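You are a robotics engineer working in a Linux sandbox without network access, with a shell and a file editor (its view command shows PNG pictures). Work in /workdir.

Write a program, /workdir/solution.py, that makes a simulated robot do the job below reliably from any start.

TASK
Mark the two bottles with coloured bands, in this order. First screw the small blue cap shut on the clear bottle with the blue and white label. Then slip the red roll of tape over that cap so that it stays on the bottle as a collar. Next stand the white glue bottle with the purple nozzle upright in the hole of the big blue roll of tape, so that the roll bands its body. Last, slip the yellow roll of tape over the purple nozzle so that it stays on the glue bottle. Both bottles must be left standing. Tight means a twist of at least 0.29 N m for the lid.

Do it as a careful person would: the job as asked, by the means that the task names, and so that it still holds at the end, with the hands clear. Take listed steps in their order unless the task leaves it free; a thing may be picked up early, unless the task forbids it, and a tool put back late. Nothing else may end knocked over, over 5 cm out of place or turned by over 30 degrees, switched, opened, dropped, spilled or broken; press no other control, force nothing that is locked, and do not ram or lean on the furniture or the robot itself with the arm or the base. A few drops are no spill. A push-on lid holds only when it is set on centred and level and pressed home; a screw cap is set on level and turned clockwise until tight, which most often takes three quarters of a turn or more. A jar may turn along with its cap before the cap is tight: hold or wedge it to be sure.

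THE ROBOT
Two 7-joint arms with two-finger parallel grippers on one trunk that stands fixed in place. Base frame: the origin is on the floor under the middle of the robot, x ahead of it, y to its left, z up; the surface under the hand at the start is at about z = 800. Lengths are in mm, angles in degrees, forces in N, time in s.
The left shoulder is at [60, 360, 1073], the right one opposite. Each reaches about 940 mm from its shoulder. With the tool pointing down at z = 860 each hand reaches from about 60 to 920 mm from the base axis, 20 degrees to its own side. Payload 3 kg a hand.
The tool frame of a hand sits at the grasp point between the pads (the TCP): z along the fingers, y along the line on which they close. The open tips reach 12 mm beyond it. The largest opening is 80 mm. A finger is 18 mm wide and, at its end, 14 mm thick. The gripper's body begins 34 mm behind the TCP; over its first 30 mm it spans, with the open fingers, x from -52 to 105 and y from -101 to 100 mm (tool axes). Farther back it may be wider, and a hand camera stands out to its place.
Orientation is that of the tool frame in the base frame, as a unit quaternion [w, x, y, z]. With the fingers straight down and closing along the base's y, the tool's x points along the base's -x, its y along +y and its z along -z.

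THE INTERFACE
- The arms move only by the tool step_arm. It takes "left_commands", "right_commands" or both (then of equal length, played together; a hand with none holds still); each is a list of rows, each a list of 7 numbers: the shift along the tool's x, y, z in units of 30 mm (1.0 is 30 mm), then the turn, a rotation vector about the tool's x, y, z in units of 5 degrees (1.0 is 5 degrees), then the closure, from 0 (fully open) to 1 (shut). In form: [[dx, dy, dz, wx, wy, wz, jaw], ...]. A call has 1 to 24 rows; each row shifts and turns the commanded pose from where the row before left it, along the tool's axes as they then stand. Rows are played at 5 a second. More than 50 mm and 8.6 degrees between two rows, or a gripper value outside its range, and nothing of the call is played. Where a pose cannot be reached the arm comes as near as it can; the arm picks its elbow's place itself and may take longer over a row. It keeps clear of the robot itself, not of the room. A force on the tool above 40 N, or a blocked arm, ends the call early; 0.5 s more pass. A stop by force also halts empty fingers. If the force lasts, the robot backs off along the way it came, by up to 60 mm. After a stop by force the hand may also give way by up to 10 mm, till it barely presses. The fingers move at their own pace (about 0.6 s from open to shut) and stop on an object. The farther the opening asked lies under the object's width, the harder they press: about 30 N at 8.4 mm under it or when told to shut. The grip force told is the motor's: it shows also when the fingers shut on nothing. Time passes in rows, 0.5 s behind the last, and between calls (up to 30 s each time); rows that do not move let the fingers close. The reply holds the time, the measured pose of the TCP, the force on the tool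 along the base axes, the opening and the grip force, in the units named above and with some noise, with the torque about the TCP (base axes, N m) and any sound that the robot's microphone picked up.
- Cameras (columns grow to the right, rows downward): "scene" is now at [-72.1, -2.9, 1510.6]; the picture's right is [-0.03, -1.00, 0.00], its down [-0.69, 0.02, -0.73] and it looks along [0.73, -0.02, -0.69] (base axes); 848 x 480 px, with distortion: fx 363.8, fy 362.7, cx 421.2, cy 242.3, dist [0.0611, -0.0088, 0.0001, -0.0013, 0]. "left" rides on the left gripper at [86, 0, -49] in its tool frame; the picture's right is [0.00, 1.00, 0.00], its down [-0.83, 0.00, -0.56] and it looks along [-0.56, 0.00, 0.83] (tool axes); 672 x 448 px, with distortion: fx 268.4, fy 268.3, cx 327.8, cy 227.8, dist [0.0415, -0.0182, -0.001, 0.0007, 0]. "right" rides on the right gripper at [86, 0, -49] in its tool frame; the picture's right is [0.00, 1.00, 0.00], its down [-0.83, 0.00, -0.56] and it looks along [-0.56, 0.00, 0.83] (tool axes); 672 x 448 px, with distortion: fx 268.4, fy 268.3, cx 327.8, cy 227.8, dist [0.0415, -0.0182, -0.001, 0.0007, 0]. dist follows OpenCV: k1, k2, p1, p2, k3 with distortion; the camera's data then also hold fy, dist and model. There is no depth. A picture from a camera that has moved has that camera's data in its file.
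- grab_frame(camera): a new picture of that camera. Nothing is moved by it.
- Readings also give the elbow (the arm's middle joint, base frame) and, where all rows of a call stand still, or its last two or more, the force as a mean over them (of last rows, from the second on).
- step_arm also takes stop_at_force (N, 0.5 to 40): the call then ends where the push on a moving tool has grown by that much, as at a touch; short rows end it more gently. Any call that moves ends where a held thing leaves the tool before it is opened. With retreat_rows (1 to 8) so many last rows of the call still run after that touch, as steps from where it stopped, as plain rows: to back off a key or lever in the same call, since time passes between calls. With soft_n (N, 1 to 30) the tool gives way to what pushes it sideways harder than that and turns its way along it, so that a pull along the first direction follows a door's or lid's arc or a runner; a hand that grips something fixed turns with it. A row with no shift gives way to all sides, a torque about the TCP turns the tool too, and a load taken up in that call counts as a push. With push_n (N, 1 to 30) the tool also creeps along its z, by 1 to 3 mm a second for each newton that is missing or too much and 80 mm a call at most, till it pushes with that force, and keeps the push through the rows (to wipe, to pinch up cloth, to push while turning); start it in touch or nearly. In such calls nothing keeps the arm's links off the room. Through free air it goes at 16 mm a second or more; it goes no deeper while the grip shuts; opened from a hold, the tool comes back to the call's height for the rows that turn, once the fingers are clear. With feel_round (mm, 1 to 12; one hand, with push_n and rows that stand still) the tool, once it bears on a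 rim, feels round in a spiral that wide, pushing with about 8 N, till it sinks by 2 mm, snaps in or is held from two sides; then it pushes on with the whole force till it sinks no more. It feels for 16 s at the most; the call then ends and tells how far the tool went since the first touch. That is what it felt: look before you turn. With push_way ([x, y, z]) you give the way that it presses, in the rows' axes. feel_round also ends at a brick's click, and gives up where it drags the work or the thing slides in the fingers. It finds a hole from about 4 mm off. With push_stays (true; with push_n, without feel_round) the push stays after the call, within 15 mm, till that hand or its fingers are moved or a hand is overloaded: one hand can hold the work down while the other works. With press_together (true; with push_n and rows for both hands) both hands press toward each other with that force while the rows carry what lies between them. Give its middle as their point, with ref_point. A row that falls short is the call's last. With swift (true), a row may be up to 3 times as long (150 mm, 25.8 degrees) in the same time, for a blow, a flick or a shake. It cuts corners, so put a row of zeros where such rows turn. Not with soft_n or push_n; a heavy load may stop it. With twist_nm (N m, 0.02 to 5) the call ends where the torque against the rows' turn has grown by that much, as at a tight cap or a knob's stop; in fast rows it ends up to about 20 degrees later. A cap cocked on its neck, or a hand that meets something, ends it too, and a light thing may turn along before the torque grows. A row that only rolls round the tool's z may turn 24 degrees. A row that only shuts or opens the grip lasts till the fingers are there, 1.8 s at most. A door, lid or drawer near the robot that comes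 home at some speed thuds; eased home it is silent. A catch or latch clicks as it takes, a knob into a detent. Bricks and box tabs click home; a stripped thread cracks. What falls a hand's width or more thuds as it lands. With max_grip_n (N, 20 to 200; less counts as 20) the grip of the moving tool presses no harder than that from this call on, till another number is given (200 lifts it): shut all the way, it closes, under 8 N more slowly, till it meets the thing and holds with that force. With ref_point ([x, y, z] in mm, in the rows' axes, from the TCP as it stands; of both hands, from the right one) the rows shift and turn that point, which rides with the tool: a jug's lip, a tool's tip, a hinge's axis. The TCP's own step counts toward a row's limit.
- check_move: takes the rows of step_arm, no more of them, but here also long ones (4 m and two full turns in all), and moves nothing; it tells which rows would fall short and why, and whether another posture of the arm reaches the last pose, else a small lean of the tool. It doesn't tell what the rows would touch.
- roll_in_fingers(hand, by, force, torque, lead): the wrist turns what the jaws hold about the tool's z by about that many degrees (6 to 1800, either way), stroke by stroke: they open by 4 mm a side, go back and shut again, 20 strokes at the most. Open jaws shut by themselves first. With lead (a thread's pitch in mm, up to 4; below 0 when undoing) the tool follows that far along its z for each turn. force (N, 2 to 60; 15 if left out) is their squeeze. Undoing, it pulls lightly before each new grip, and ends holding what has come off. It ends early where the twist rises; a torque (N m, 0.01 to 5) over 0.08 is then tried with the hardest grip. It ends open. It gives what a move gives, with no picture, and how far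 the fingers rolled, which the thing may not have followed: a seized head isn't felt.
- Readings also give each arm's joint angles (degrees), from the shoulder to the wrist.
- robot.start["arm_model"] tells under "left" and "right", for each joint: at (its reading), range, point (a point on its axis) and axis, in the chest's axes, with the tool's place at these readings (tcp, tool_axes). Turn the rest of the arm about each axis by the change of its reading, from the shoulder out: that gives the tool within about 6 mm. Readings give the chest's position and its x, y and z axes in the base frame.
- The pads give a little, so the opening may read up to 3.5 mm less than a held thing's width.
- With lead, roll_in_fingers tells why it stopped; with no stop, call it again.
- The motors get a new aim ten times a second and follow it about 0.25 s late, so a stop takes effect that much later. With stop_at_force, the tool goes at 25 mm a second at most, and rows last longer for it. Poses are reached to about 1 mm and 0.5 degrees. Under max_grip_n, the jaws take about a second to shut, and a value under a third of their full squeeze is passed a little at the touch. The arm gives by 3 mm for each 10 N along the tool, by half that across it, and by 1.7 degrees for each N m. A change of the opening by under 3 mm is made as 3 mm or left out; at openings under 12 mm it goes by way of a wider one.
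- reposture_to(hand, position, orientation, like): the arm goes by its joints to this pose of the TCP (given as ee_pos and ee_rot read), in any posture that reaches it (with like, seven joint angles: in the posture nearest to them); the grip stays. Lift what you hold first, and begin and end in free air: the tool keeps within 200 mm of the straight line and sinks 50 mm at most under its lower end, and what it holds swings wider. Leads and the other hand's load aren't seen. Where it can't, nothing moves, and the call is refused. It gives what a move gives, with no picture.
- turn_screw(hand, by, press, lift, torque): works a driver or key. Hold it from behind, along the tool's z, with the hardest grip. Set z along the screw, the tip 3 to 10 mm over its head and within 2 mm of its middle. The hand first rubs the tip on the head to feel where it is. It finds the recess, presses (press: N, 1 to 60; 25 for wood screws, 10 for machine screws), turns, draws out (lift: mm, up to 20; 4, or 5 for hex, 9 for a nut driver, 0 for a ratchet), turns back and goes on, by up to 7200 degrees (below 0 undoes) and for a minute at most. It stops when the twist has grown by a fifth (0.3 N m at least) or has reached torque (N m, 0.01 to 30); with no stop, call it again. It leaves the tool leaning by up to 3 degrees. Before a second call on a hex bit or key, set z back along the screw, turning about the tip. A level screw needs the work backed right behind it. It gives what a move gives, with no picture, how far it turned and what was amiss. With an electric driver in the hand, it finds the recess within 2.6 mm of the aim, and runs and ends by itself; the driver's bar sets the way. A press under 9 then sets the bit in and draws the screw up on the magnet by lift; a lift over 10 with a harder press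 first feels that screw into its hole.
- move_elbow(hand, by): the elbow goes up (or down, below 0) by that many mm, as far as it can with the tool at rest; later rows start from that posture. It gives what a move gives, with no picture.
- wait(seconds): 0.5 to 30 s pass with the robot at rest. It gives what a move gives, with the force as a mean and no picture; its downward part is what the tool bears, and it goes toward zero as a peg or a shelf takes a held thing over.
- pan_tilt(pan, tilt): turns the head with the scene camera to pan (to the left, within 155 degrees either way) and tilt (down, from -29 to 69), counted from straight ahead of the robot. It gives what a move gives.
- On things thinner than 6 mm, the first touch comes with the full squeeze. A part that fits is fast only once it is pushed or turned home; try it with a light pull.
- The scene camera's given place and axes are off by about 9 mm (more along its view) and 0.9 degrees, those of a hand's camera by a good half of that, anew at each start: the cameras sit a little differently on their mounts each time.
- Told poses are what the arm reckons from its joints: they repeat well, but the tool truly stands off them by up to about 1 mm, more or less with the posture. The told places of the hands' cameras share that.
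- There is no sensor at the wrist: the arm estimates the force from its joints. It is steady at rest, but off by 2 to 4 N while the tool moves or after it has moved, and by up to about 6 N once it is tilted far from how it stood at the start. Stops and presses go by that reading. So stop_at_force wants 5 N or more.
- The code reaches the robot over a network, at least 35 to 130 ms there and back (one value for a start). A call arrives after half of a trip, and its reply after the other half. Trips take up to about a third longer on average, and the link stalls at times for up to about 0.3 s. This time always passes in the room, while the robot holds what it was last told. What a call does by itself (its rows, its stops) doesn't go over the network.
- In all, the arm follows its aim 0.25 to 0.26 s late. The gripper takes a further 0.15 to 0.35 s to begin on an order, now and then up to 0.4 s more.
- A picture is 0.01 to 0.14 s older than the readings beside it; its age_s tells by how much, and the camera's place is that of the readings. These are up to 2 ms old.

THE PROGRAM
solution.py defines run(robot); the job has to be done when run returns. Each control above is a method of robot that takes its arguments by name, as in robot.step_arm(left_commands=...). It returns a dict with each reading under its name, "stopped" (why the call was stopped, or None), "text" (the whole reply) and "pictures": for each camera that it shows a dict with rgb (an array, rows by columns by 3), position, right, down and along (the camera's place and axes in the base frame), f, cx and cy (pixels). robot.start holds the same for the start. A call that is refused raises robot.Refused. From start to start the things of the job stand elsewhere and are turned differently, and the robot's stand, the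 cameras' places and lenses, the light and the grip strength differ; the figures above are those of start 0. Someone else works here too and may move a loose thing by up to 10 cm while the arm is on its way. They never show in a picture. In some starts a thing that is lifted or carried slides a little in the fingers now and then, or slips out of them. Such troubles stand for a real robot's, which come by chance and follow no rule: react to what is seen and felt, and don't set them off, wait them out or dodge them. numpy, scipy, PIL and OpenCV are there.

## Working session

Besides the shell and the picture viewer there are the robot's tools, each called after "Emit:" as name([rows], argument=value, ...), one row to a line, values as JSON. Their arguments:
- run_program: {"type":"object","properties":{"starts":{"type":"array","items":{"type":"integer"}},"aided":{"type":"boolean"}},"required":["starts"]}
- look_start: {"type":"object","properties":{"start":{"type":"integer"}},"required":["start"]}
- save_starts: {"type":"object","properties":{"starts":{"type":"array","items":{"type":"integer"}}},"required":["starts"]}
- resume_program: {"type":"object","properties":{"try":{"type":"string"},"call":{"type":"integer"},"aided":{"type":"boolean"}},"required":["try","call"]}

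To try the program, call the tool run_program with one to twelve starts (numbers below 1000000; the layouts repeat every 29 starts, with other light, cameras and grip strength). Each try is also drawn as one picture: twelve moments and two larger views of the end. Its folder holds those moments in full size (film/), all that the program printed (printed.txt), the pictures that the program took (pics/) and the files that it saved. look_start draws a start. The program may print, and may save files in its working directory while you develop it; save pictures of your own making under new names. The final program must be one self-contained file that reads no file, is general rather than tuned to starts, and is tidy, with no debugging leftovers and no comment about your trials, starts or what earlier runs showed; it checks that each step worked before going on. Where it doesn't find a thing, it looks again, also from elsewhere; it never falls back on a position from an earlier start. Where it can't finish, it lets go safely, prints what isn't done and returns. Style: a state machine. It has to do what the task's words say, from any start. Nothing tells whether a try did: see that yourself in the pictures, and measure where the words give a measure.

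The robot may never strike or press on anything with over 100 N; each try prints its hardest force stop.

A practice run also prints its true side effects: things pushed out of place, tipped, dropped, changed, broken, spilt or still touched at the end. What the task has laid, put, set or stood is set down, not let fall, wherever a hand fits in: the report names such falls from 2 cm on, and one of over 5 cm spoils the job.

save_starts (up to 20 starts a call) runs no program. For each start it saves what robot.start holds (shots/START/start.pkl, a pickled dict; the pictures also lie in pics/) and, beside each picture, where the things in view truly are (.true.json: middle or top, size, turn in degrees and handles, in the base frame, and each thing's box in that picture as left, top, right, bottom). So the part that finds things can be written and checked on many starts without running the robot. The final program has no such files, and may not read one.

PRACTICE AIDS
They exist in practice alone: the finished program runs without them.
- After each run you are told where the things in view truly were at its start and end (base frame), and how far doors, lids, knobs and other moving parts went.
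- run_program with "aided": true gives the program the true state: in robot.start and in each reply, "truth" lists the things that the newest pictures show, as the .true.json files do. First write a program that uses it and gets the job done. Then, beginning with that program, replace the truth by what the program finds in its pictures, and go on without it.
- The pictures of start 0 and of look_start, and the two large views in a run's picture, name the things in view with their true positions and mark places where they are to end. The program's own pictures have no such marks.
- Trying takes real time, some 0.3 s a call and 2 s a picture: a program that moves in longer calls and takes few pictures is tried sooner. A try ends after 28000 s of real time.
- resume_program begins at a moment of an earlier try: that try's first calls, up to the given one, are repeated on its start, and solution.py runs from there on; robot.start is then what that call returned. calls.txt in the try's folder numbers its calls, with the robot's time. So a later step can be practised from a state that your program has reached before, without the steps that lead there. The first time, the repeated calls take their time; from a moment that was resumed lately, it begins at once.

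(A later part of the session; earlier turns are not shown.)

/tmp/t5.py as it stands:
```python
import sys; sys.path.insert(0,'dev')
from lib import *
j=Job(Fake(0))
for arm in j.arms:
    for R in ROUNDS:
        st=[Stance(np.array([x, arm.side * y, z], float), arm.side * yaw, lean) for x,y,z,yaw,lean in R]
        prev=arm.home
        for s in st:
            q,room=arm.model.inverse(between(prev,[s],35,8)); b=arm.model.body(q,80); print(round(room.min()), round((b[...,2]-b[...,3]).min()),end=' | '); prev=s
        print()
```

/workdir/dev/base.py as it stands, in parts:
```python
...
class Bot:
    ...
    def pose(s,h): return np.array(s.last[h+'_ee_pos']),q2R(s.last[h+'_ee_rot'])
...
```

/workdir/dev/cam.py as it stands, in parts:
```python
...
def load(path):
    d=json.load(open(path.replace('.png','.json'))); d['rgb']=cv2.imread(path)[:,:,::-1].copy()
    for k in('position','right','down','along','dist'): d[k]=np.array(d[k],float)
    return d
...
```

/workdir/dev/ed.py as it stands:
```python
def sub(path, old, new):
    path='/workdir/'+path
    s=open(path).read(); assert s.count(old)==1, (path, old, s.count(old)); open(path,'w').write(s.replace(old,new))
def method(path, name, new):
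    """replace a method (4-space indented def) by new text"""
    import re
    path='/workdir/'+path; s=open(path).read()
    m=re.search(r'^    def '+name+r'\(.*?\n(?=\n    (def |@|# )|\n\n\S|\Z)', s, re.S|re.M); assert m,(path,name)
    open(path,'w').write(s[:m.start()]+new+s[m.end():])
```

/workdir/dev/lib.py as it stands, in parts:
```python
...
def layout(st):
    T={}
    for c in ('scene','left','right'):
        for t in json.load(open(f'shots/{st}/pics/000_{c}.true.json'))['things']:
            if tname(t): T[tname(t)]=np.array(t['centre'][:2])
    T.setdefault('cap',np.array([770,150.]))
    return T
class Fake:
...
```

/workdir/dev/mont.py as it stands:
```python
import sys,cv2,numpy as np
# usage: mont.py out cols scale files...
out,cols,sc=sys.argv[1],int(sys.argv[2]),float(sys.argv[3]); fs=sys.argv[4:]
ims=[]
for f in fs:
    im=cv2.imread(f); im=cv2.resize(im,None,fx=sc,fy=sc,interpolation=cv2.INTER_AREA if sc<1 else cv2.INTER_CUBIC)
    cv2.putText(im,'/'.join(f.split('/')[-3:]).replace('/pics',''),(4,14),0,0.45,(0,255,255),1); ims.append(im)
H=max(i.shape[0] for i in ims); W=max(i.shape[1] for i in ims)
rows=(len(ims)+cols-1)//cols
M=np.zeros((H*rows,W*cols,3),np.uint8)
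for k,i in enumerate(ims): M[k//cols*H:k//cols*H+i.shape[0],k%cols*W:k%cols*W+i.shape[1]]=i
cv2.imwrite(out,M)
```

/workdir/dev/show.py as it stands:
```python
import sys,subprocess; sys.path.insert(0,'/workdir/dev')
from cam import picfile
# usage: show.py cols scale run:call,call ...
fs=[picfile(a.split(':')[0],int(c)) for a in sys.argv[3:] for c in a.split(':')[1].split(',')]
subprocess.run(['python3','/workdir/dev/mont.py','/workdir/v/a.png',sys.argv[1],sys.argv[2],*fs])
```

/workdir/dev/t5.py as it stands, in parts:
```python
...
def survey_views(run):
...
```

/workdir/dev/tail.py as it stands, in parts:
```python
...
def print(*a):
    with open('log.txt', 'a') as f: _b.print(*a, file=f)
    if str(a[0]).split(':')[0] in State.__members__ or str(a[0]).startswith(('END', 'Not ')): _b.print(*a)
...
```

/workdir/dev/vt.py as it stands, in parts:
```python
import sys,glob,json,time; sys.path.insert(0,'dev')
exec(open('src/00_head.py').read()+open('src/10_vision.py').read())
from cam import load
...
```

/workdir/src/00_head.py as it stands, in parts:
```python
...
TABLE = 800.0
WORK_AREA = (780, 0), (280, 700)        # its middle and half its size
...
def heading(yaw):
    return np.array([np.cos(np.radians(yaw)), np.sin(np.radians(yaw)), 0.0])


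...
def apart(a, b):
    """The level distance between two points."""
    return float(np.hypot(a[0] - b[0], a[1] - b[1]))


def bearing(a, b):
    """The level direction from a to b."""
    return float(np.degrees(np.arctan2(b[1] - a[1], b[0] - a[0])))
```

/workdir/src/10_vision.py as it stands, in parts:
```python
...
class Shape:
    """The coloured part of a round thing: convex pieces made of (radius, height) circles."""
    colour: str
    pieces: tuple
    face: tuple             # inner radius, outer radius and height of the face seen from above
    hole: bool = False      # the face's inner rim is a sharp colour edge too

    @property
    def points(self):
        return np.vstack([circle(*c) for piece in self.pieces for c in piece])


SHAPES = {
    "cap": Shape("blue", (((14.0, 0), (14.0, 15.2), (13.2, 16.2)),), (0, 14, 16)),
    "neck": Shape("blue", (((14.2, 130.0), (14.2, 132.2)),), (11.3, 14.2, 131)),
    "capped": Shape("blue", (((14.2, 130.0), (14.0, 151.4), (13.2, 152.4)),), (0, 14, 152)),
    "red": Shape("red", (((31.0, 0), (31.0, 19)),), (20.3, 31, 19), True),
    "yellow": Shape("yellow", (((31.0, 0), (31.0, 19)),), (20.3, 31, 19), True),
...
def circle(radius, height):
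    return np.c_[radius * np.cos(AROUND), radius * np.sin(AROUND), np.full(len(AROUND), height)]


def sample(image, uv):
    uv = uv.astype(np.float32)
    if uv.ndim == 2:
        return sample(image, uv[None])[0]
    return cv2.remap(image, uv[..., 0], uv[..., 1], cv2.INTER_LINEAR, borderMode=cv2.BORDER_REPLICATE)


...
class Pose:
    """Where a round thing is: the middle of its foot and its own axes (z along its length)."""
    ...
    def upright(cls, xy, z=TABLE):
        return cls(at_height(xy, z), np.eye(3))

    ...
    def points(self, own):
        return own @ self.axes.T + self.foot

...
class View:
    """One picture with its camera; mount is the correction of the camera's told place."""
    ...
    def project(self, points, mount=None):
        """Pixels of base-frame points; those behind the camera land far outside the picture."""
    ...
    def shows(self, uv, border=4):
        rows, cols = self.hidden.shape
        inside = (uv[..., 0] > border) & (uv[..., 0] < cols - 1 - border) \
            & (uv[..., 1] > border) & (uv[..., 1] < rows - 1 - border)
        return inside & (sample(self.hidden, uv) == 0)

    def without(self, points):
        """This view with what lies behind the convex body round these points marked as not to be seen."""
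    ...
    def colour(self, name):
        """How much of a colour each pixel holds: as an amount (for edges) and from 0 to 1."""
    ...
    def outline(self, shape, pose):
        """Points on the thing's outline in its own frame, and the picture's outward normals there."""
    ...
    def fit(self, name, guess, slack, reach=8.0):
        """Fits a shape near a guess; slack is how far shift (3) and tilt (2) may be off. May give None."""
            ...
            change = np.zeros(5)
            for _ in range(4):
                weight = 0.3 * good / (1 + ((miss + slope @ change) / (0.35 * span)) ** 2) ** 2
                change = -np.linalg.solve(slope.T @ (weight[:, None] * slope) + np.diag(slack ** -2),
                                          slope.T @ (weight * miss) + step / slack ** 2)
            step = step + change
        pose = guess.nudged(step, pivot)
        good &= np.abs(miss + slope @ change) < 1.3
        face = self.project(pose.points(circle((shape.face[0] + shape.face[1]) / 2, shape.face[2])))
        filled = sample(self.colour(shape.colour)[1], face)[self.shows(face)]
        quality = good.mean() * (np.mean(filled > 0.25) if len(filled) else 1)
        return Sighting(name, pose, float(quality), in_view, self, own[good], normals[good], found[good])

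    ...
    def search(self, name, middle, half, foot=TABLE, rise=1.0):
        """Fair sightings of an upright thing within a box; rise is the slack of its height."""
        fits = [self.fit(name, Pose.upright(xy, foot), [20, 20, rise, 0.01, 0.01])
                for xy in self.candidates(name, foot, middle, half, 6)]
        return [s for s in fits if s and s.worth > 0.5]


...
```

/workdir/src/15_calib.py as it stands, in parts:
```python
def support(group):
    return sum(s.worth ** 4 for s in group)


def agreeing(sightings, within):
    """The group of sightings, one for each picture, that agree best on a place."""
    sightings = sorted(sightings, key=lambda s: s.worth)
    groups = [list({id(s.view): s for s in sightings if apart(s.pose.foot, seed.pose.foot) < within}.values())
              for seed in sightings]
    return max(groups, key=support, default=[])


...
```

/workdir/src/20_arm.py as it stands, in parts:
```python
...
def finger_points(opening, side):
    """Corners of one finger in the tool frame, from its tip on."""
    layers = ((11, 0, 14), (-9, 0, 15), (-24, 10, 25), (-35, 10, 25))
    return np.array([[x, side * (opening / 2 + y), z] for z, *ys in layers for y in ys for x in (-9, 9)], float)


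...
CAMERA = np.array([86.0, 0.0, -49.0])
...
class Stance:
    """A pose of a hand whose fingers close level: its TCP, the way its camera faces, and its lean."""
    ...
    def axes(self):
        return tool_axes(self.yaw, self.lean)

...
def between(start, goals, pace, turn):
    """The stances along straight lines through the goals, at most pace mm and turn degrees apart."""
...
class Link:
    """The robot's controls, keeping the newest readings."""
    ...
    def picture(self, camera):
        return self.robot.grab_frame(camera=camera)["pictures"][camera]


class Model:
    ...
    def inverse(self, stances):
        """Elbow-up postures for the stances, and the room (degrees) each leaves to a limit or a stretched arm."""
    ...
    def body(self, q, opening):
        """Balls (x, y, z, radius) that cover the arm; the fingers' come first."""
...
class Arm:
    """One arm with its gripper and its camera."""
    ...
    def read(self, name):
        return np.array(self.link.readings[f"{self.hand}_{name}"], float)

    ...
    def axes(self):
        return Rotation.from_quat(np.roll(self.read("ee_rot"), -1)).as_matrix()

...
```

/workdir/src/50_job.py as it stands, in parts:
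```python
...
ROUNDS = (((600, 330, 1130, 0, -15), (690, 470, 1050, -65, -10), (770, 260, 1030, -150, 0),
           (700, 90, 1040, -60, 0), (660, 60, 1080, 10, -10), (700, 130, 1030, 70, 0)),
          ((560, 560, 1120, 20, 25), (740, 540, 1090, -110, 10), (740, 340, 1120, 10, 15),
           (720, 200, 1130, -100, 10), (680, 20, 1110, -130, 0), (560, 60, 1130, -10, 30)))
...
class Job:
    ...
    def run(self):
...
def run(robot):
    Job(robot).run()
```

View /workdir/v/a.png

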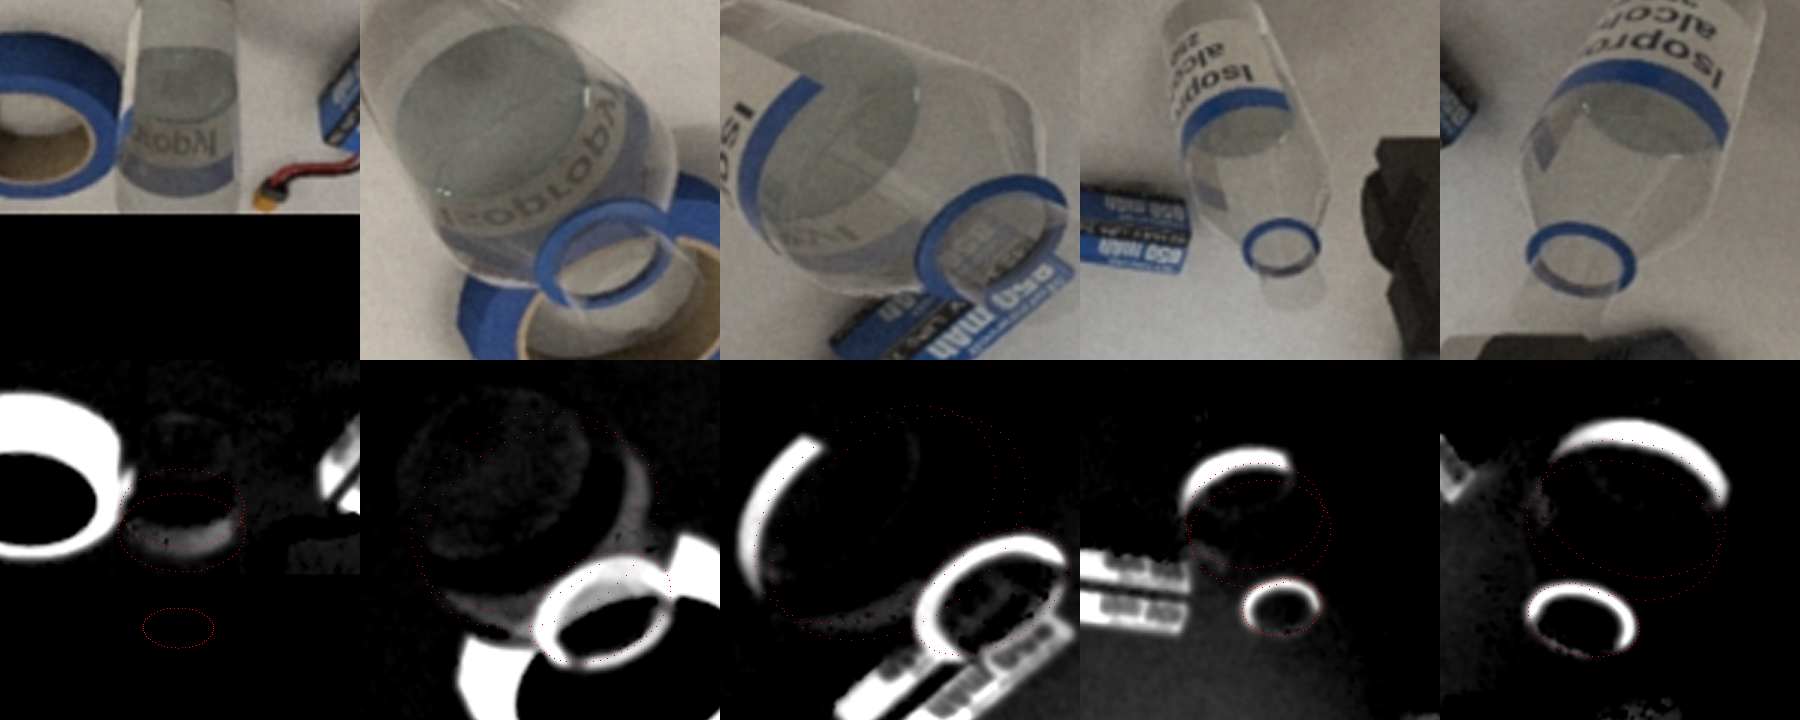

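```bash
cd /workdir && nproc && ls runs | tr '\n' ' ' && cp -r src /tmp/src_018 && python3 - <<'EOF'
import sys; sys.path.insert(0,'dev')
from ed import *
p='src/10_vision.py'
sub(p,'''    hole: bool = False      # the face's inner rim is a sharp colour edge too
''','''    hole: bool = False      # the face's inner rim is a sharp colour edge too
    depth: float = 99.0     # how far behind its middle it is sure to show its colour
''')
sub(p,'''(11.3, 14.2, 131)),''','''(11.3, 14.2, 132), True, 3),''')
sub(p,'''        face = self.project(pose.points(circle((shape.face[0] + shape.face[1]) / 2, shape.face[2])))
        filled = sample(self.colour(shape.colour)[1], face)[self.shows(face)]
        quality = good.mean() * (np.mean(filled > 0.25) if len(filled) else 1)
''','''        away = heading(bearing((self.picture["position"] - pose.foot) @ pose.axes, (0, 0)))
        face = circle((shape.face[0] + shape.face[1]) / 2, shape.face[2])
        face = self.project(pose.points(face[face @ away < shape.depth]))
        filled = sample(self.colour(shape.colour)[1], face)[self.shows(face)]
        sure = own @ away < shape.depth
        quality = good[sure].sum() / max(sure.sum(), 12) * (np.mean(filled > 0.25) if len(filled) else 1)
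''')
EOF
cat > dev/t7.py <<'EOF'
import os; os.environ['OMP_NUM_THREADS']='1'; os.environ['OPENBLAS_NUM_THREADS']='1'
__name__='x'
exec(open('dev/t5.py').read())
cv2.setNumThreads(1)
def one(run):
    st=int(run.split('start')[1]); T=layout(st%29); views=survey_views(run); out=run
    for shape,n in (('neck','bottle'),):
        S=[s for v in views for s in v.search(shape,*WORK_AREA,rise=.01)]
        tr=[s for s in S if apart(s.pose.foot,T[n])<8]; fa=[s for s in S if apart(s.pose.foot,T[n])>=8]
        g=agreeing(fa,8)
        out+=f" true {np.round([s.worth for s in tr],2).tolist()} sup {support(tr):.1f} err {np.median([s.pose.foot[:2] for s in tr],0)-T[n] if tr else 0} | false {len(fa)} best {np.round([s.worth for s in g],2).tolist()}"
        g=agreeing([s for v in views for s in v.search('capped',*WORK_AREA,rise=.01)],8); out+=f" capped {np.round([s.worth for s in g],2).tolist()}"
    return out
import multiprocessing as mp
__name__='__main__'
one.__module__='__main__'
runs=sorted({r.split('start')[1]:r for r in sorted(os.listdir('runs')) if r[:3]>='012' and os.path.exists(f'runs/{r}/pics/003_left.png') and open(f'runs/{r}/calls.txt').readline().split()[-1]=='reposture_to'}.values())
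with mp.Pool(os.cpu_count()) as P:
    for o in P.map(one,runs): print(o)
EOF
time python3 dev/t7.py
```

```text
2
003_start6 004_start6 005_start6 006_start6 007_start6 008_start6 009_start0 009_start13 009_start3 010_start5 010_start7 011_start5 012_start5 013_start5 014_start5 014_start7 015_start0 015_start1 015_start2 015_start3 015_start4 015_start6 015_start8 015_start9 016_start3 017_start0 017_start1 017_start2 017_start3 017_start4 017_start6 017_start8 017_start9 018_start0 018_start10 018_start11 018_start12 018_start13 018_start14 018_start15 018_start16 018_start17 018_start18 018_start6 018_start8 014_start5 true [1.0, 0.78, 0.95, 1.0, 0.97, 0.76, 1.0] sup 5.4 err [-0.4  0.6] | false 1 best [0.53] capped []
014_start7 true [0.92, 0.96, 1.0, 0.98, 0.96, 1.0] sup 5.3 err [ 0.7 -0.1] | false 2 best [0.54] capped [0.7]
017_start1 true [0.98, 0.64, 1.0, 1.0, 0.9, 0.89] sup 4.4 err [-0.2 -2.1] | false 3 best [0.86] capped [0.55]
017_start2 true [0.8, 1.0, 0.98, 1.0, 1.0, 0.89, 0.93, 0.95] sup 6.5 err [ 1.2 -1.1] | false 1 best [0.68] capped []
017_start3 true [0.99, 0.96, 0.98, 0.96, 0.96, 0.96, 1.0] sup 6.3 err [ 1.2 -0.3] | false 3 best [0.86] capped []
017_start4 true [0.93, 1.0, 0.98, 0.86, 1.0, 1.0, 0.59] sup 5.4 err [ 0.4 -0.3] | false 2 best [0.53] capped []
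017_start9 true [0.63, 0.83, 0.97, 1.0, 0.97, 0.7, 0.79, 0.89, 1.0] sup 5.7 err [0.7 1.3] | false 1 best [0.51] capped []
018_start0 true [0.93, 0.94, 0.95, 0.97, 0.81, 0.93, 1.0] sup 5.4 err [0.5 1.2] | false 1 best [0.51] capped []
018_start10 true [0.91, 1.0, 1.0, 0.85, 0.87, 0.95, 1.0] sup 5.6 err [1.4 0.7] | false 0 best [] capped []
018_start11 true [0.93, 0.93, 1.0, 1.0, 0.96, 0.88, 0.79, 0.93, 1.0] sup 7.1 err [1.4 0.3] | false 1 best [0.53] capped []
018_start12 true [0.95, 0.8, 0.99, 1.0, 0.95, 1.0] sup 5.0 err [ 0.6 -0.7] | false 0 best [] capped []
018_start13 true [0.71, 0.95, 0.96, 0.84, 0.91, 0.87] sup 3.7 err [0.2 0.3] | false 1 best [0.51] capped []
018_start14 true [0.96, 0.96, 0.98, 0.81, 0.97] sup 4.0 err [2.7 0.7] | false 0 best [] capped []
018_start15 true [0.88, 0.94, 0.95, 0.94, 0.88, 0.98] sup 4.5 err [1.  0.4] | false 0 best [] capped []
018_start16 true [0.91, 0.68, 1.0, 0.98, 0.89, 0.82, 1.0] sup 4.9 err [ 0.4 -0.6] | false 0 best [] capped []
018_start17 true [0.93, 0.95, 1.0, 1.0, 1.0, 0.85, 0.88] sup 5.7 err [ 1.3 -0.4] | false 1 best [0.64] capped []
018_start18 true [0.93, 0.74, 0.91, 0.57, 0.86, 0.81] sup 2.8 err [0.5 0.1] | false 2 best [0.51] capped []
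018_start6 true [1.0, 0.81, 0.99, 1.0, 0.96, 0.96] sup 5.1 err [0.6 0.5] | false 2 best [0.59] capped []
018_start8 true [0.98, 1.0, 1.0, 0.97, 0.83, 0.87, 1.0] sup 5.9 err [0.2 0.9] | false 1 best [0.55] capped []
real	1m57.758s
user	3m30.088s
sys	0m7.594s
```

```bash
cd /workdir && python3 - <<'EOF'
import glob,ast,collections
D=collections.defaultdict(list)
for f in glob.glob('runs/01[5678]*/log.txt'):
    if 'start14' in f: continue
    for l in open(f):
        if l.strip().startswith('found'):
            d=eval(l.strip()[6:].replace('np.float64',''))
            for k,v in d.items(): D[k].append((v[0],v[1],f.split('/')[1]))
for k,v in D.items(): print(k,len(v),sorted(v)[:5])
EOF
sed -n 1,30p runs/018_start15/log.txt | cut -c1-200; echo; grep -n -B12 -A3 "not between\|not in sight" runs/018_start18/log.txt | cut -c1-180 | head -90
```

```text
cap 90 [(1, 0.07, '017_start6'), (1, 0.11, '018_start17'), (1, 0.12, '017_start6'), (1, 0.12, '017_start6'), (1, 0.16, '017_start8')]
neck 33 [(1, 0.45, '018_start13'), (1, 1.0, '018_start16'), (1, 1.0, '018_start17'), (1, 1.0, '018_start17'), (2, 0.58, '018_start15')]
red 45 [(4, 3.44, '018_start16'), (5, 3.9, '018_start0'), (5, 3.94, '017_start0'), (5, 3.95, '018_start12'), (5, 4.26, '017_start8')]
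yellow 76 [(3, 2.05, '017_start1'), (3, 2.08, '017_start1'), (3, 2.11, '017_start1'), (3, 2.13, '017_start1'), (4, 2.13, '017_start1')]
glue 89 [(1, 0.22, '018_start18'), (2, 0.53, '018_start18'), (2, 0.59, '018_start18'), (2, 0.62, '018_start18'), (2, 0.62, '018_start18')]
big 90 [(4, 0.53, '017_start1'), (4, 0.76, '017_start4'), (6, 0.69, '017_start1'), (6, 0.9, '017_start4'), (7, 3.0, '018_start10')]
capped 57 [(3, 0.37, '018_start13'), (4, 0.58, '017_start1'), (4, 0.61, '017_start1'), (4, 0.61, '017_start1'), (4, 0.66, '017_start1')]
collared 36 [(6, 1.92, '018_start13'), (6, 1.93, '018_start13'), (6, 3.38, '017_start1'), (6, 3.39, '017_start1'), (6, 3.43, '017_start1')]
banded 14 [(4, 0.68, '018_start13'), (5, 1.04, '017_start3'), (6, 1.27, '018_start0'), (6, 1.35, '018_start8'), (6, 2.32, '018_start11')]
#0 t=0 SURVEY
    found {'cap': (8, 6.57), 'neck': (3, 1.06), 'red': (6, 5.88), 'yellow': (8, 6.13), 'glue': (4, 2.05), 'big': (12, 9.09)}
    placed set()
    {'bottle': '[ 1.1 -0.3]', 'glue': '[-2.1  1.3]', 'big': '[0.2 0.1]', 'cap': '[-0.1  0.2]', 'red': '[-0.3 -0.2]', 'yellow': '[-0.2  0.8]'} [array([ 1.4, -0.9, -8.3,  0.1, -0.1,  0.1]), array([-0.1,
#27 t=50 FETCH
    plan cap None ('left', '([719.9 250.2 816. ] yaw -30 lean 15)')
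    #32 find cap off 0.9 worth 0.98 err [ 0.4 -0.6]
    #34 find cap off 0.3 worth 0.98 err [ 0.3 -0.2]
    #38 held cap seen-guess [ 2.3 -0.1 -0.9] tilt 0.1 grip 0.0 w 54.0
    #40 held cap seen-guess [-0.1  0.1  0. ] tilt 0.1 grip 44.9 w 26.8
#40 t=83 PLACE
      #41 HELD cap true-believed [-0.6  0.8 -0.2] tilt 0 w 26.8
    held: none
PLACE: the blue cap has slipped
#42 t=87 RECOVER
#43 t=89 PLACE
      #45 stop at [720.9, 249.5, 815.7] 
#47 t=102 VERIFY
#49 t=104 SURVEY
    found {'cap': (8, 6.99), 'neck': (3, 0.77), 'red': (6, 5.6), 'yellow': (7, 5.82), 'glue': (4, 2.04), 'big': (12, 9.13)}
    placed set()
    {'bottle': '[ 1.1 -0.3]', 'glue': '[-1.7  0.9]', 'big': '[0.1 0.2]', 'cap': '[0.4 0.5]', 'red': '[-0.5 -0.1]', 'yellow': '[-0.2  0.9]'} [array([ 1.4, -0.9, -8.3,  0.1, -0.1,  0.1]), array([-0.1,  
#75 t=143 FETCH
    plan cap None ('left', '([720.4 249.5 816. ] yaw -45 lean 15)')
    #80 find cap off 0.6 worth 0.98 err [ 0.7 -0. ]
    #82 find cap off 0.2 worth 0.89 err [0.9 0.1]
    #88 held cap seen-guess [ 2.1 -0.5 -1. ] tilt 0.2 grip 0.1 w 53.8
    #90 held cap seen-guess [ 0.   0.1 -0. ] tilt 0.4 grip 44.8 w 26.6
#90 t=172 PLACE
      #91 HELD cap true-believed [-0.7  0.2  0.7] tilt 0 w 26.6

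51-      #132 stop at [732.9, -2.0, 951.1] stopped in row 16 (right hand): the torque grew by the amount asked; the commanded pose is now the measured one
52-    #149 stroke 60 twist 0.010 rel 207.0
53-      #155 stop at [732.3, -2.4, 951.9] stopped in row 4 (right hand): the torque grew by the amount asked; the commanded pose is now the measured one
54-    #174 stroke 33 twist 0.108 rel 174.0
55-      #180 stop at [733.0, -2.0, 950.6] stopped in row 16 (right hand): the torque grew by the amount asked; the commanded pose is now the measured one
56-    #193 stroke 58 twist 0.448 rel 118.0
57-    plan bottle [865.3  91.9 800. ] ('left', '([732.4  -2.2 951. ] yaw -60 lean 30)')
58-#199 t=313 FETCH
59-    plan bottle [865.3  91.9 800. ] ('left', '([732.4  -2.2 951. ] yaw -60 lean 30)')
60-    #202 find bottle off 2.2 worth 0.58 err [ 1.  -0.6]
61-    #204 find bottle off 0.2 worth 0.64 err [ 0.9 -0.8]
62-    held: none
63:FETCH: the clear bottle is not between the fingers
64-#210 t=326 RECOVER
65-#213 t=333 SURVEY
66-    found {'cap': (1, 0.57), 'capped': (8, 2.73), 'red': (7, 6.62), 'yellow': (6, 5.58), 'glue': (2, 0.53), 'big': (10, 7.68)}
67-    placed {'cap'}
68-    plan bottle [865.3  91.9 800. ] ('left', '([732.4  -3.2 951. ] yaw -60 lean 30)')
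69-    {'bottle': '[-0.6 -0.2]', 'glue': '[-2.7  0.8]', 'big': '[-0.8 -0.7]', 'red': '[-0.6 -0.6]', 'yellow': '[-0.8 -1.1]'} [array([-0.9,  2.4,  5.1, -0.5,  0.1, -0.4]), array([-5
70-#239 t=370 FETCH
71-    plan bottle [865.3  91.9 800. ] ('left', '([732.4  -3.2 951. ] yaw -60 lean 30)')
72-    #244 find bottle off 1.7 worth 0.59 err [ 1.1 -0.5]
73-    #246 find bottle off 0.1 worth 0.61 err [ 1.  -0.5]
74-    held: none
75:FETCH: the clear bottle is not between the fingers
76-#252 t=395 RECOVER
77-#255 t=402 SURVEY
78-    found {'cap': (1, 0.72), 'capped': (8, 2.38), 'red': (7, 6.51), 'yellow': (6, 5.74), 'glue': (2, 0.82), 'big': (10, 7.81)}
79-    placed {'cap'}
80-    plan bottle [865.3  91.9 800. ] ('left', '([732.5  -2.8 951. ] yaw -60 lean 30)')
81-    {'bottle': '[-0.5  0.2]', 'glue': '[-2.8  0.4]', 'big': '[-0.6 -0.6]', 'red': '[-0.6 -0.3]', 'yellow': '[-0.8 -1.2]'} [array([-0.9,  2.4,  5.1, -0.5,  0.1, -0.4]), array([-5
82-#281 t=439 FETCH
83-    plan bottle [865.3  91.9 800. ] ('left', '([732.5  -2.8 951. ] yaw -60 lean 30)')
84-    #286 find bottle off 2.0 worth 0.63 err [ 1.3 -0.6]
85-    #288 find bottle off 0.4 worth 0.65 err [ 0.9 -0.6]
86-    held: none
87:FETCH: the clear bottle is not between the fingers
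88-#293 t=463 RECOVER
89-#296 t=470 SURVEY
90-    found {'cap': (1, 0.53), 'capped': (8, 2.52), 'red': (7, 6.62), 'yellow': (6, 5.76), 'glue': (2, 0.59), 'big': (10, 7.82)}
91-    placed {'cap'}
92-    plan bottle [865.3  91.9 800. ] ('left', '([732.7  -3.3 951. ] yaw -60 lean 30)')
93-    {'bottle': '[-0.3 -0.3]', 'glue': '[-2.9  0.4]', 'big': '[-0.7 -0.9]', 'red': '[-0.4 -0.7]', 'yellow': '[-0.9 -1.4]'} [array([-0.9,  2.4,  5.1, -0.5,  0.1, -0.4]), array([-5
94-#322 t=507 FETCH
95-    plan bottle [865.3  91.9 800. ] ('left', '([732.7  -3.3 951. ] yaw -60 lean 30)')
96-    #327 find bottle off 1.4 worth 0.60 err [ 1.  -0.3]
97-    #329 find bottle off 0.1 worth 0.64 err [ 1.  -0.3]
98-    held: none
99:FETCH: the clear bottle is not between the fingers
100-#335 t=531 RECOVER
101-#338 t=538 SURVEY
102-    found {'cap': (1, 0.72), 'capped': (8, 2.73), 'red': (7, 6.62), 'yellow': (6, 5.48), 'glue': (2, 0.62), 'big': (10, 7.81)}
103-    placed {'cap'}
104-    plan bottle [865.3  91.9 800. ] ('left', '([732.6  -3.1 951. ] yaw -60 lean 30)')
105-    {'bottle': '[-0.4 -0.1]', 'glue': '[-3.1  0.4]', 'big': '[-0.6 -0.8]', 'red': '[-0.5 -0.5]', 'yellow': '[-0.7 -1.4]'} [array([-0.9,  2.4,  5.1, -0.5,  0.1, -0.4]), array([-
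106-#364 t=575 FETCH
107-    plan bottle [865.3  91.9 800. ] ('left', '([732.6  -3.1 951. ] yaw -60 lean 30)')
108-    #369 find bottle off 1.5 worth 0.59 err [ 1.  -0.4]
109-    #371 find bottle off 0.4 worth 0.63 err [ 1.2 -0.7]
110-    held: none
111:FETCH: the clear bottle is not between the fingers
112-#376 t=598 RECOVER
113-#379 t=605 SURVEY
114-    found {'cap': (1, 0.53), 'capped': (8, 3.01), 'red': (7, 6.48), 'yellow': (6, 5.59), 'glue': (2, 0.83), 'big': (10, 7.7)}
115-    placed {'cap'}
116-    plan bottle [865.3  91.9 800. ] ('left', '([732.2  -3.3 951. ] yaw -60 lean 30)')
117-    {'bottle': '[-0.8 -0.3]', 'glue': '[-2.4  0.2]', 'big': '[-0.4 -0.9]', 'red': '[-0.4 -0.5]', 'yellow': '[-0.6 -1.3]'} [array([-0.9,  2.4,  5.1, -0.5,  0.1, -0.4]), array([-
118-#405 t=642 FETCH
119-    plan bottle [865.3  91.9 800. ] ('left', '([732.2  -3.3 951. ] yaw -60 lean 30)')
120-    #410 find bottle off 1.9 worth 0.58 err [ 1.1 -0.5]
121-    #412 find bottle off 0.3 worth 0.59 err [ 1.1 -0.8]
122-    held: none
123:FETCH: the clear bottle is not between the fingers
124-#418 t=668 RECOVER
125-#421 t=675 SURVEY
126-    found {'cap': (1, 0.57), 'capped': (8, 2.55), 'red': (7, 6.84), 'yellow': (6, 5.65), 'glue': (2, 0.75), 'big': (10, 7.72)}
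127-    placed {'cap'}
128-    plan bottle [865.3  91.9 800. ] ('left', '([732.8  -3.4 951. ] yaw -60 lean 30)')
129-    {'bottle': '[-0.2 -0.4]', 'glue': '[-2.3 -0.1]', 'big': '[-0.9 -0.5]', 'red': '[-0.5 -0.3]', 'yellow': '[-0.7 -1.5]'} [array([-0.9,  2.4,  5.1, -0.5,  0.1, -0.4]), array([-
130-#447 t=713 FETCH
131-    plan bottle [865.3  91.9 800. ] ('left', '([732.8  -3.4 951. ] yaw -60 lean 30)')
132-    #452 find bottle off 1.3 worth 0.60 err [ 1.1 -0.5]
133-    #454 find bottle off 0.3 worth 0.71 err [ 1.3 -0.3]
134-    held: none
135:FETCH: the clear bottle is not between the fingers
136-#460 t=739 RECOVER
137-#463 t=746 SURVEY
138-    found {'cap': (1, 0.72), 'capped': (8, 3.25), 'red': (7, 6.65), 'yellow': (6, 5.64), 'glue': (2, 0.67), 'big': (10, 7.79)}
139-    placed {'cap'}
140-    plan bottle [865.3  91.9 800. ] ('left', '([733.   -3.1 951. ] yaw -60 lean 30)')
```

```bash
cd /workdir && grep -n "grab" runs/018_start18/calls.txt | awk '$1+0>198 && $1+0<212'; python3 dev/show.py 3 0.9 018_start15:40,42,92 018_start18:204,210,13
```

```text
202:202 319.3 s grab_frame
204:204 321.0 s grab_frame
206:206 322.5 s grab_frame
210:210 326.3 s grab_frame
```

View /workdir/v/a.png

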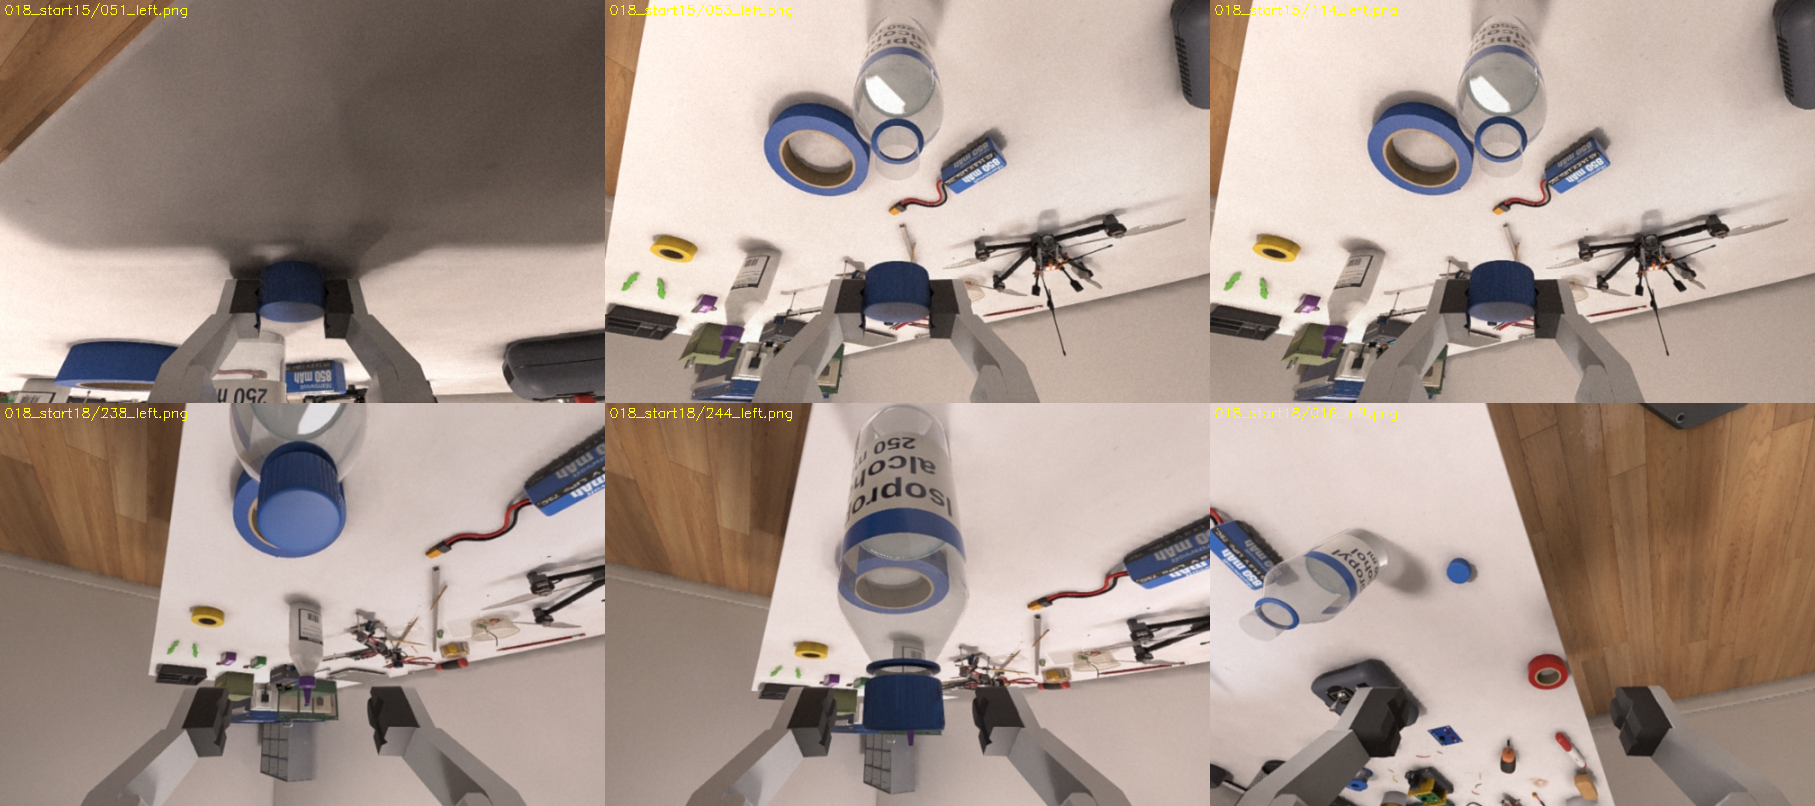

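```bash
cd /workdir && cat > dev/t8.py <<'EOF'
__name__='x'
exec(open('dev/t5.py').read())
tiles=[]
for run in sys.argv[1:]:
  views=survey_views(run); b=layout(int(run.split('start')[1])%29)['glue']; row=[]
  for i,v in enumerate(views):
    c=v.project(np.array([[*b,TABLE+152]]))[0]
    if not v.shows(c[None],0)[0]: continue
    s=v.fit('glue',Pose.upright(b),[20,20,.01,.01,.01])
    print(run,i,s and (s.pose.foot[:2]-b,round(s.quality,2),round(s.in_view,2)),[round(x.worth,2) for x in v.search('glue',*WORK_AREA,rise=.01)])
    def crop(im):
        M=np.array([[3,0,100-3*c[0]+1],[0,3,100-3*c[1]+1]],float)
        return cv2.warpAffine(im,M,(200,200),flags=cv2.INTER_CUBIC)
    a=crop(v.picture['rgb'][:,:,::-1].copy())
    sh=crop(cv2.cvtColor(np.uint8(v.colour('purple')[1]*255),cv2.COLOR_GRAY2BGR))
    if s:
        for p in v.project(s.pose.points(v.outline(SHAPES['glue'],s.pose)[0])): cv2.circle(sh,tuple(np.round((p-c)*3+101).astype(int)),0,(0,0,255),-1)
    row.append(np.vstack([a,sh]))
  row+=[np.zeros_like(row[0])]*8; tiles.append(np.hstack(row[:8]))
cv2.imwrite('v/a.png',np.vstack(tiles))
EOF
python3 dev/t8.py 018_start18 018_start15
```

```text
018_start18 6 (array([-2.7, -1. ]), 1.0, 0.38) [0.68, 0.68, 0.68]
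018_start15 3 (array([-1.5,  2.8]), 1.0, 0.41) [0.71, 0.71, 0.71]
018_start15 6 (array([-1.9,  0.3]), 1.0, 0.73) [1.0, 1.0, 1.0, 1.0]
018_start15 8 (array([-0. ,  0.7]), 0.56, 0.59) []
018_start15 11 (array([-2.3,  3.2]), 1.0, 0.62) [0.93, 0.93, 0.93, 0.93]
```

View /workdir/v/a.png

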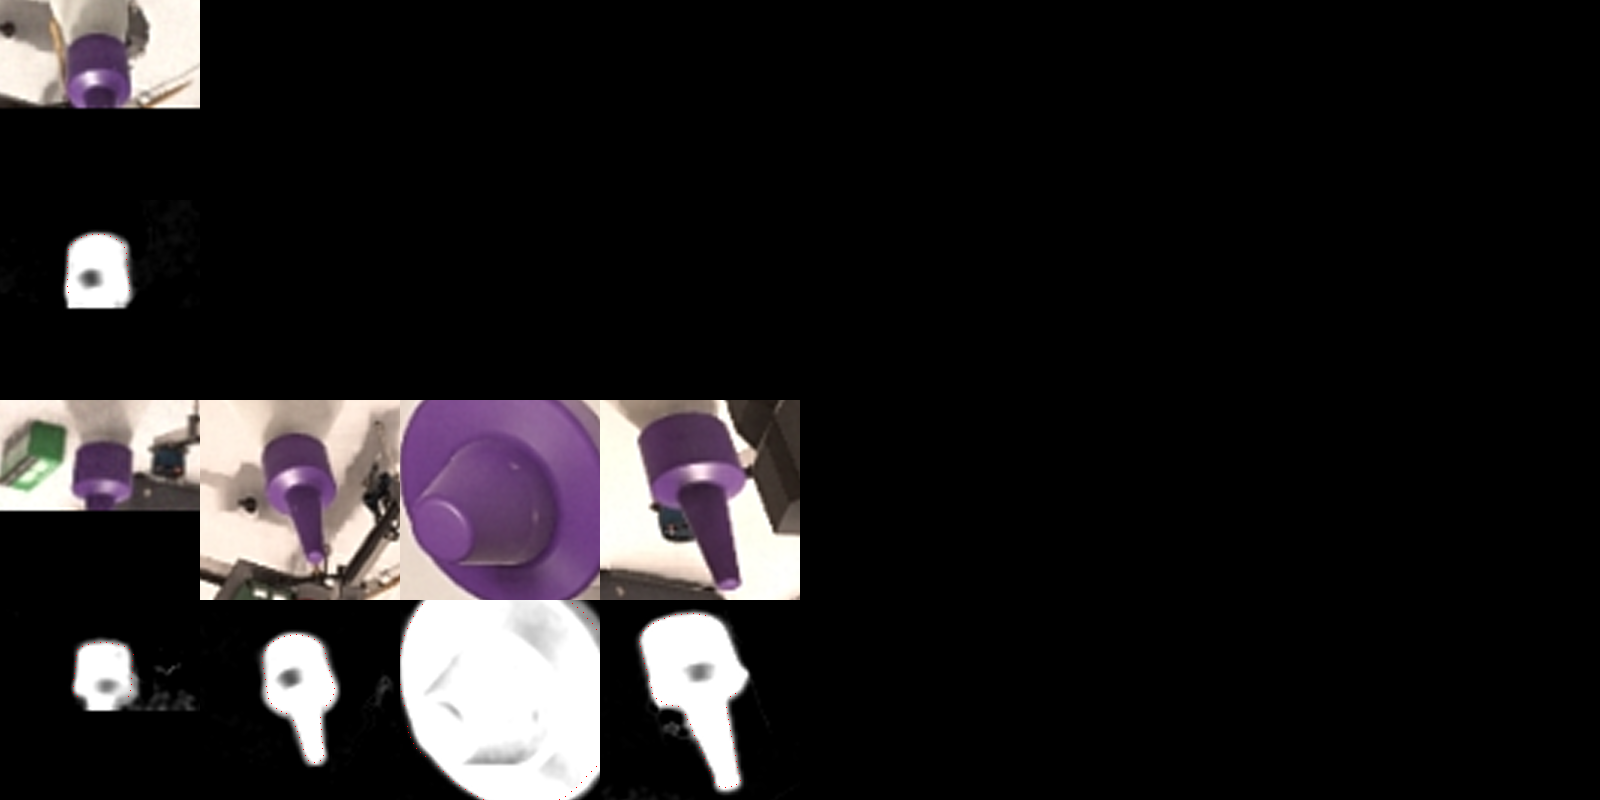

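```bash
cd /workdir && cat > dev/t9.py <<'EOF'
exec(open('dev/lib.py').read())
L=[layout(s) for s in range(19)]
for n in L[0]:
    a=np.array([l[n] for l in L]); print(n,a.min(0),a.max(0))
p0=load('start0/pics/000_left.png')
tc=np.array([[0,1,0],[-0.83,0,-0.56],[-0.56,0,0.83]]); tc/=np.linalg.norm(tc,axis=1)[:,None]
def view_at(st):
    p=dict(p0); A=tc@st.axes.T; p.update(position=st.position+st.axes@CAMERA,right=A[0],down=A[1],along=A[2]); 
    v=View.__new__(View); v.picture=p; v.told=A; v.mount=np.zeros(6); v.hidden=np.zeros((448,672),np.uint8)
    for side in (-1,1):
        c=finger_points(80,side)@st.axes.T+st.position; v=v.without(c[:8]).without(c[4:])
    return v
xs,ys=np.arange(620,1001,40),np.arange(-600,601,40)
G=np.stack(np.meshgrid(xs,ys,indexing='ij'),-1).reshape(-1,2)
def cover(st):
    v=view_at(st); out=[]
    for z,far in ((952,480),(815,560)):
        P=np.c_[G,np.full(len(G),z)]; ray=v.picture['position']-P; d=np.linalg.norm(ray,axis=1)
        ok=np.ones(len(G),bool)
        for o in ((0,0,18),(0,0,-18),(14,0,0),(-14,0,0),(0,14,0),(0,-14,0)): ok&=v.shows(v.project(P+o))
        out.append(ok&(d<far)&(d>110)&(ray[:,2]>0.42*d))
    return np.array(out,int)
def total(poses): return sum(cover(Stance(np.array([x,s*y,z],float),s*yaw,lean)) for x,y,z,yaw,lean in poses for s in (1,-1))
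def show(c):
    for k in range(2): print('\n'.join(f'{x:5d} '+''.join(str(min(v,9)) for v in row[::-1]) for x,row in list(zip(xs,c[k].reshape(len(xs),-1)))[::-1]),'\n')
if __name__=='__main__':
    for r in ROUNDS: show(total(r))
EOF
python3 dev/t9.py
```

```text
bottle [622. -22.] [865. 172.]
red [611. 198.] [885. 566.]
glue [ 602. -307.] [927. -45.]
big [ 634. -244.] [890. 117.]
yellow [ 610. -550.] [ 900. -244.]
cap [670. 150.] [770. 250.]
  980 0000100000000000000000000010000
  940 0001100000001100011000000011000
  900 0011100000133212123210000011100
  860 0111111112453222223542111111100
  820 0111113323245444345413233111110
  780 2111134433355664665533344321112
  740 2211124453345666665433544311122
  700 1221233554355555555534553321221
  660 1222232223456544456543212322221
  620 1122232123445554555443112322211 

  980 1111100004544444444453000011111
  940 1111221014665566555664101221111
  900 1113333347875578755787333333111
  860 1113343368887778778788633433111
  820 1113345578898778778988755433111
  780 2233455678899888889988765543322
  740 2234555677899988899987755554322
  700 2235555566899988899986655555422
  660 2224555566777776777776655553322
  620 1223445565667778777665555443321 

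  980 0111112111112222221111111111110
  940 1111222211222332332211122221111
  900 1122222211222322332221122222211
  860 1222222221233432343332322222221
  820 2333332323445456545443232333332
  780 2333333444445566656444443333332
  740 3333333444455666665544453333333
  700 2333333322346666666432223333322
  660 2222221123346666666433212222222
  620 2222221104456666666544011222222 

  980 1112222222223232323333222222111
  940 1122222233433434343343322222211
  900 2233333333544576754453333333322
  860 2233333454556668666554543333322
  820 2333334555656677766565554333332
  780 2333344556656676766567554433332
  740 2333344566645666665466654433332
  700 3333323555546666666455553233333
  660 2222221335556666666555331222222
  620 2222111334545566655454331112222 
```

```bash
cd /workdir && cat > dev/t10.py <<'EOF'
__name__='x'
exec(open('dev/t9.py').read())
rng=np.random.default_rng(0); arm=Arm(Link(Fake(0)),'left')
C=[(x,y,z,yaw,lean) for x in range(560,861,60) for y in range(0,621,80) for z in (1060,1120,1180) for yaw in range(-150,91,30) for lean in (-15,0,15,30,45)]
S=[Stance(np.array(c[:3],float),c[3],c[4]) for c in C]
q,room=arm.model.inverse(S); low=arm.model.body(q,80); low=(low[...,2]-low[...,3]).min(1)
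keep=np.flatnonzero((room>14)&(low>1020)); print(len(C),len(keep)); keep=rng.permutation(keep)[:3500]
C=[C[i] for i in keep]
def cv(c):
    k=cover(Stance(np.array(c[:3],float),c[3],c[4])).reshape(2,len(xs),-1); return (k+k[:,:,::-1]).reshape(2,-1)
K=np.array([cv(c) for c in C])
W=np.array([(np.abs(G[:,1])<=420)*1.0+0.1,np.ones(len(G))])*np.where(G[:,0]>950,0.5,1)
def score(t): return ((1-0.55**t)*W).sum((-1,-2))
def opt(base,n):
    pick=[]
    for i in range(n): pick.append(np.argmax(score(base+K[pick].sum(0)+K)))
    for it in range(3):
        for i in range(n):
            rest=pick[:i]+pick[i+1:]; pick[i]=np.argmax(score(base+K[rest].sum(0)+K))
    print([C[i] for i in pick]); show(base+K[pick].sum(0)); return pick
opt(sum(cv(c) for c in ROUNDS[0]),2)
opt(0*K[0],6)
EOF
time python3 dev/t10.py
```

```text
bottle [622. -22.] [865. 172.]
red [611. 198.] [885. 566.]
glue [ 602. -307.] [927. -45.]
big [ 634. -244.] [890. 117.]
yellow [ 610. -550.] [ 900. -244.]
cap [670. 150.] [770. 250.]
6480 4046
[(800, 400, 1180, -150, -15), (740, 240, 1120, 0, 15)]
  980 0001222222222112112222222221000
  940 0013322222223322233222222233100
  900 0233322222355534355532222233320
  860 1333333334675544455764333333331
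  820 1233335545367666667635455333321
  780 3223356655567876787655566533223
  740 3322346675456776776545766432233
  700 2332355776566654566656775532332
  660 2333343334566544456654333433332
  620 2233343234555554555554323433322 

  980 1133322226766566656676222233311
  940 1333443236887788877886323443331
  900 3335555569998799978999655555333
  860 3335565589999999999999855655333
  820 3335567799999999999999977655333
  780 4455677899999999999999987765544
  740 3456777799999999999999977776543
  700 3346666677999988899997766666433
  660 3335666677887776777887766665333
  620 2334556666767778777676666554332 

[(680, 160, 1120, 0, 0), (680, 320, 1120, 0, 0), (800, 240, 1180, -150, -15), (740, 320, 1120, -30, 0), (680, 320, 1120, 0, 0), (740, 320, 1120, 30, 0)]
  980 0122443446644332334466443442210
  940 1122444566644442444466654442211
  900 2322565566645752575466655652232
  860 2223665566655656565566655663222
  820 2256666666676668666766666666522
  780 3356666666667784877666666666533
  740 3345666666666664666666666665433
  700 1344466666555654565556666644431
  660 1344456665555344435555666544431
  620 0144445455555234325555545444410 

  980 1224445666664446444666665444221
  940 2444466666666766676666666644442
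  900 4445666666667788877666666665444
  860 4556666666677789877766666666554
  820 5566666666777799977776666666655
  780 5566666666777799977776666666655
  740 4566666667777899987777666666654
  700 3555666666766699966676666665553
  660 3455556665666699966665666555543
  620 3355555655566678766655565555533 

real	0m6.839s
user	0m6.567s
sys	0m0.173s
```

```bash
cd /workdir && cat > dev/t10b.py <<'EOF'
__name__='x'
exec(open('dev/t9.py').read())
arm=Arm(Link(Fake(0)),'left')
R1=((600,330,1130,0,-15),(730,340,1130,0,5),(690,470,1050,-65,-10),(770,260,1040,-150,0),(700,90,1040,-60,0),(720,110,1130,-15,0),(700,130,1040,70,0))
R2=((560,560,1120,20,25),(740,540,1090,-110,10),(800,380,1160,-150,-15),(740,340,1120,25,10),(720,200,1130,-100,10),(680,20,1110,-130,0),(620,60,1120,10,0))
for R in (R1,R2):
    S=[Stance(np.array(c[:3],float),c[3],c[4]) for c in R]
    for a,b in zip([arm.home]+S,S):
        q,room=arm.model.inverse(between(a,[b],20,8)); low=arm.model.body(q,80); print(room.min().round(),(low[...,2]-low[...,3]).min().round(),end=' | ')
    print()
show(total(R1)); show(total(R1+R2))
EOF
python3 dev/t10b.py | tail -n +7
```

```text
40.0 1116.0 | 44.0 1116.0 | 44.0 1037.0 | 33.0 1028.0 | 34.0 1028.0 | 25.0 1043.0 | 21.0 1028.0 | 
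31.0 1105.0 | 22.0 1077.0 | 22.0 1084.0 | 15.0 1107.0 | 36.0 1107.0 | 28.0 1098.0 | 29.0 1099.0 | 
  980 0001212221111222221111222121000
  940 1112222221133432344311222222111
  900 1122222222344332334332222222211
  860 1222223334565344435654333222211
  820 1222224556456674766546554222221
  780 3222245656666874886666565432223
  740 3322244666666666676666664422232
  700 1332344665566565656645664432331
  660 1233343235576544456655323433321
  620 1122232112335554554332112322211 

  980 2222212225655644465564222122222
  940 2222343345687776777865433432222
  900 2224555567987799987897555554222
  860 2225555578999889889998755555222
  820 2225556679999899989999766555222
  780 3345566679999999999999766654433
  740 3346666688999999999998866665433
  700 3355666677999999999997766665533
  660 3345555577888889888887755555433
  620 1233344454557778777554444433321 

  980 0112325443334344432333444232110
  940 2223555543477866678733455553222
  900 1255555545798776778875455555521
  860 2555556666999898989997766555542
  820 4666668989999999999999898666664
  780 6666689999999999999999999876666
  740 7766699999999999999999999966676
  700 5776899998999999999988999976775
  660 5677796568899999999988657877764
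  620 4466465436799999999976344646544 

  980 3335545558989977799998555455333
  940 3355676689999999999999866765533
  900 5568999999999999999999999998655
  860 5569999999999999999999999999655
  820 5669999999999999999999999999665
  780 6789999999999999999999999998876
  740 6789999999999999999999999999876
  700 7799999999999999999999999999977
  660 7789998999999999999999998999877
  620 5677677899999999999999987767765 
```

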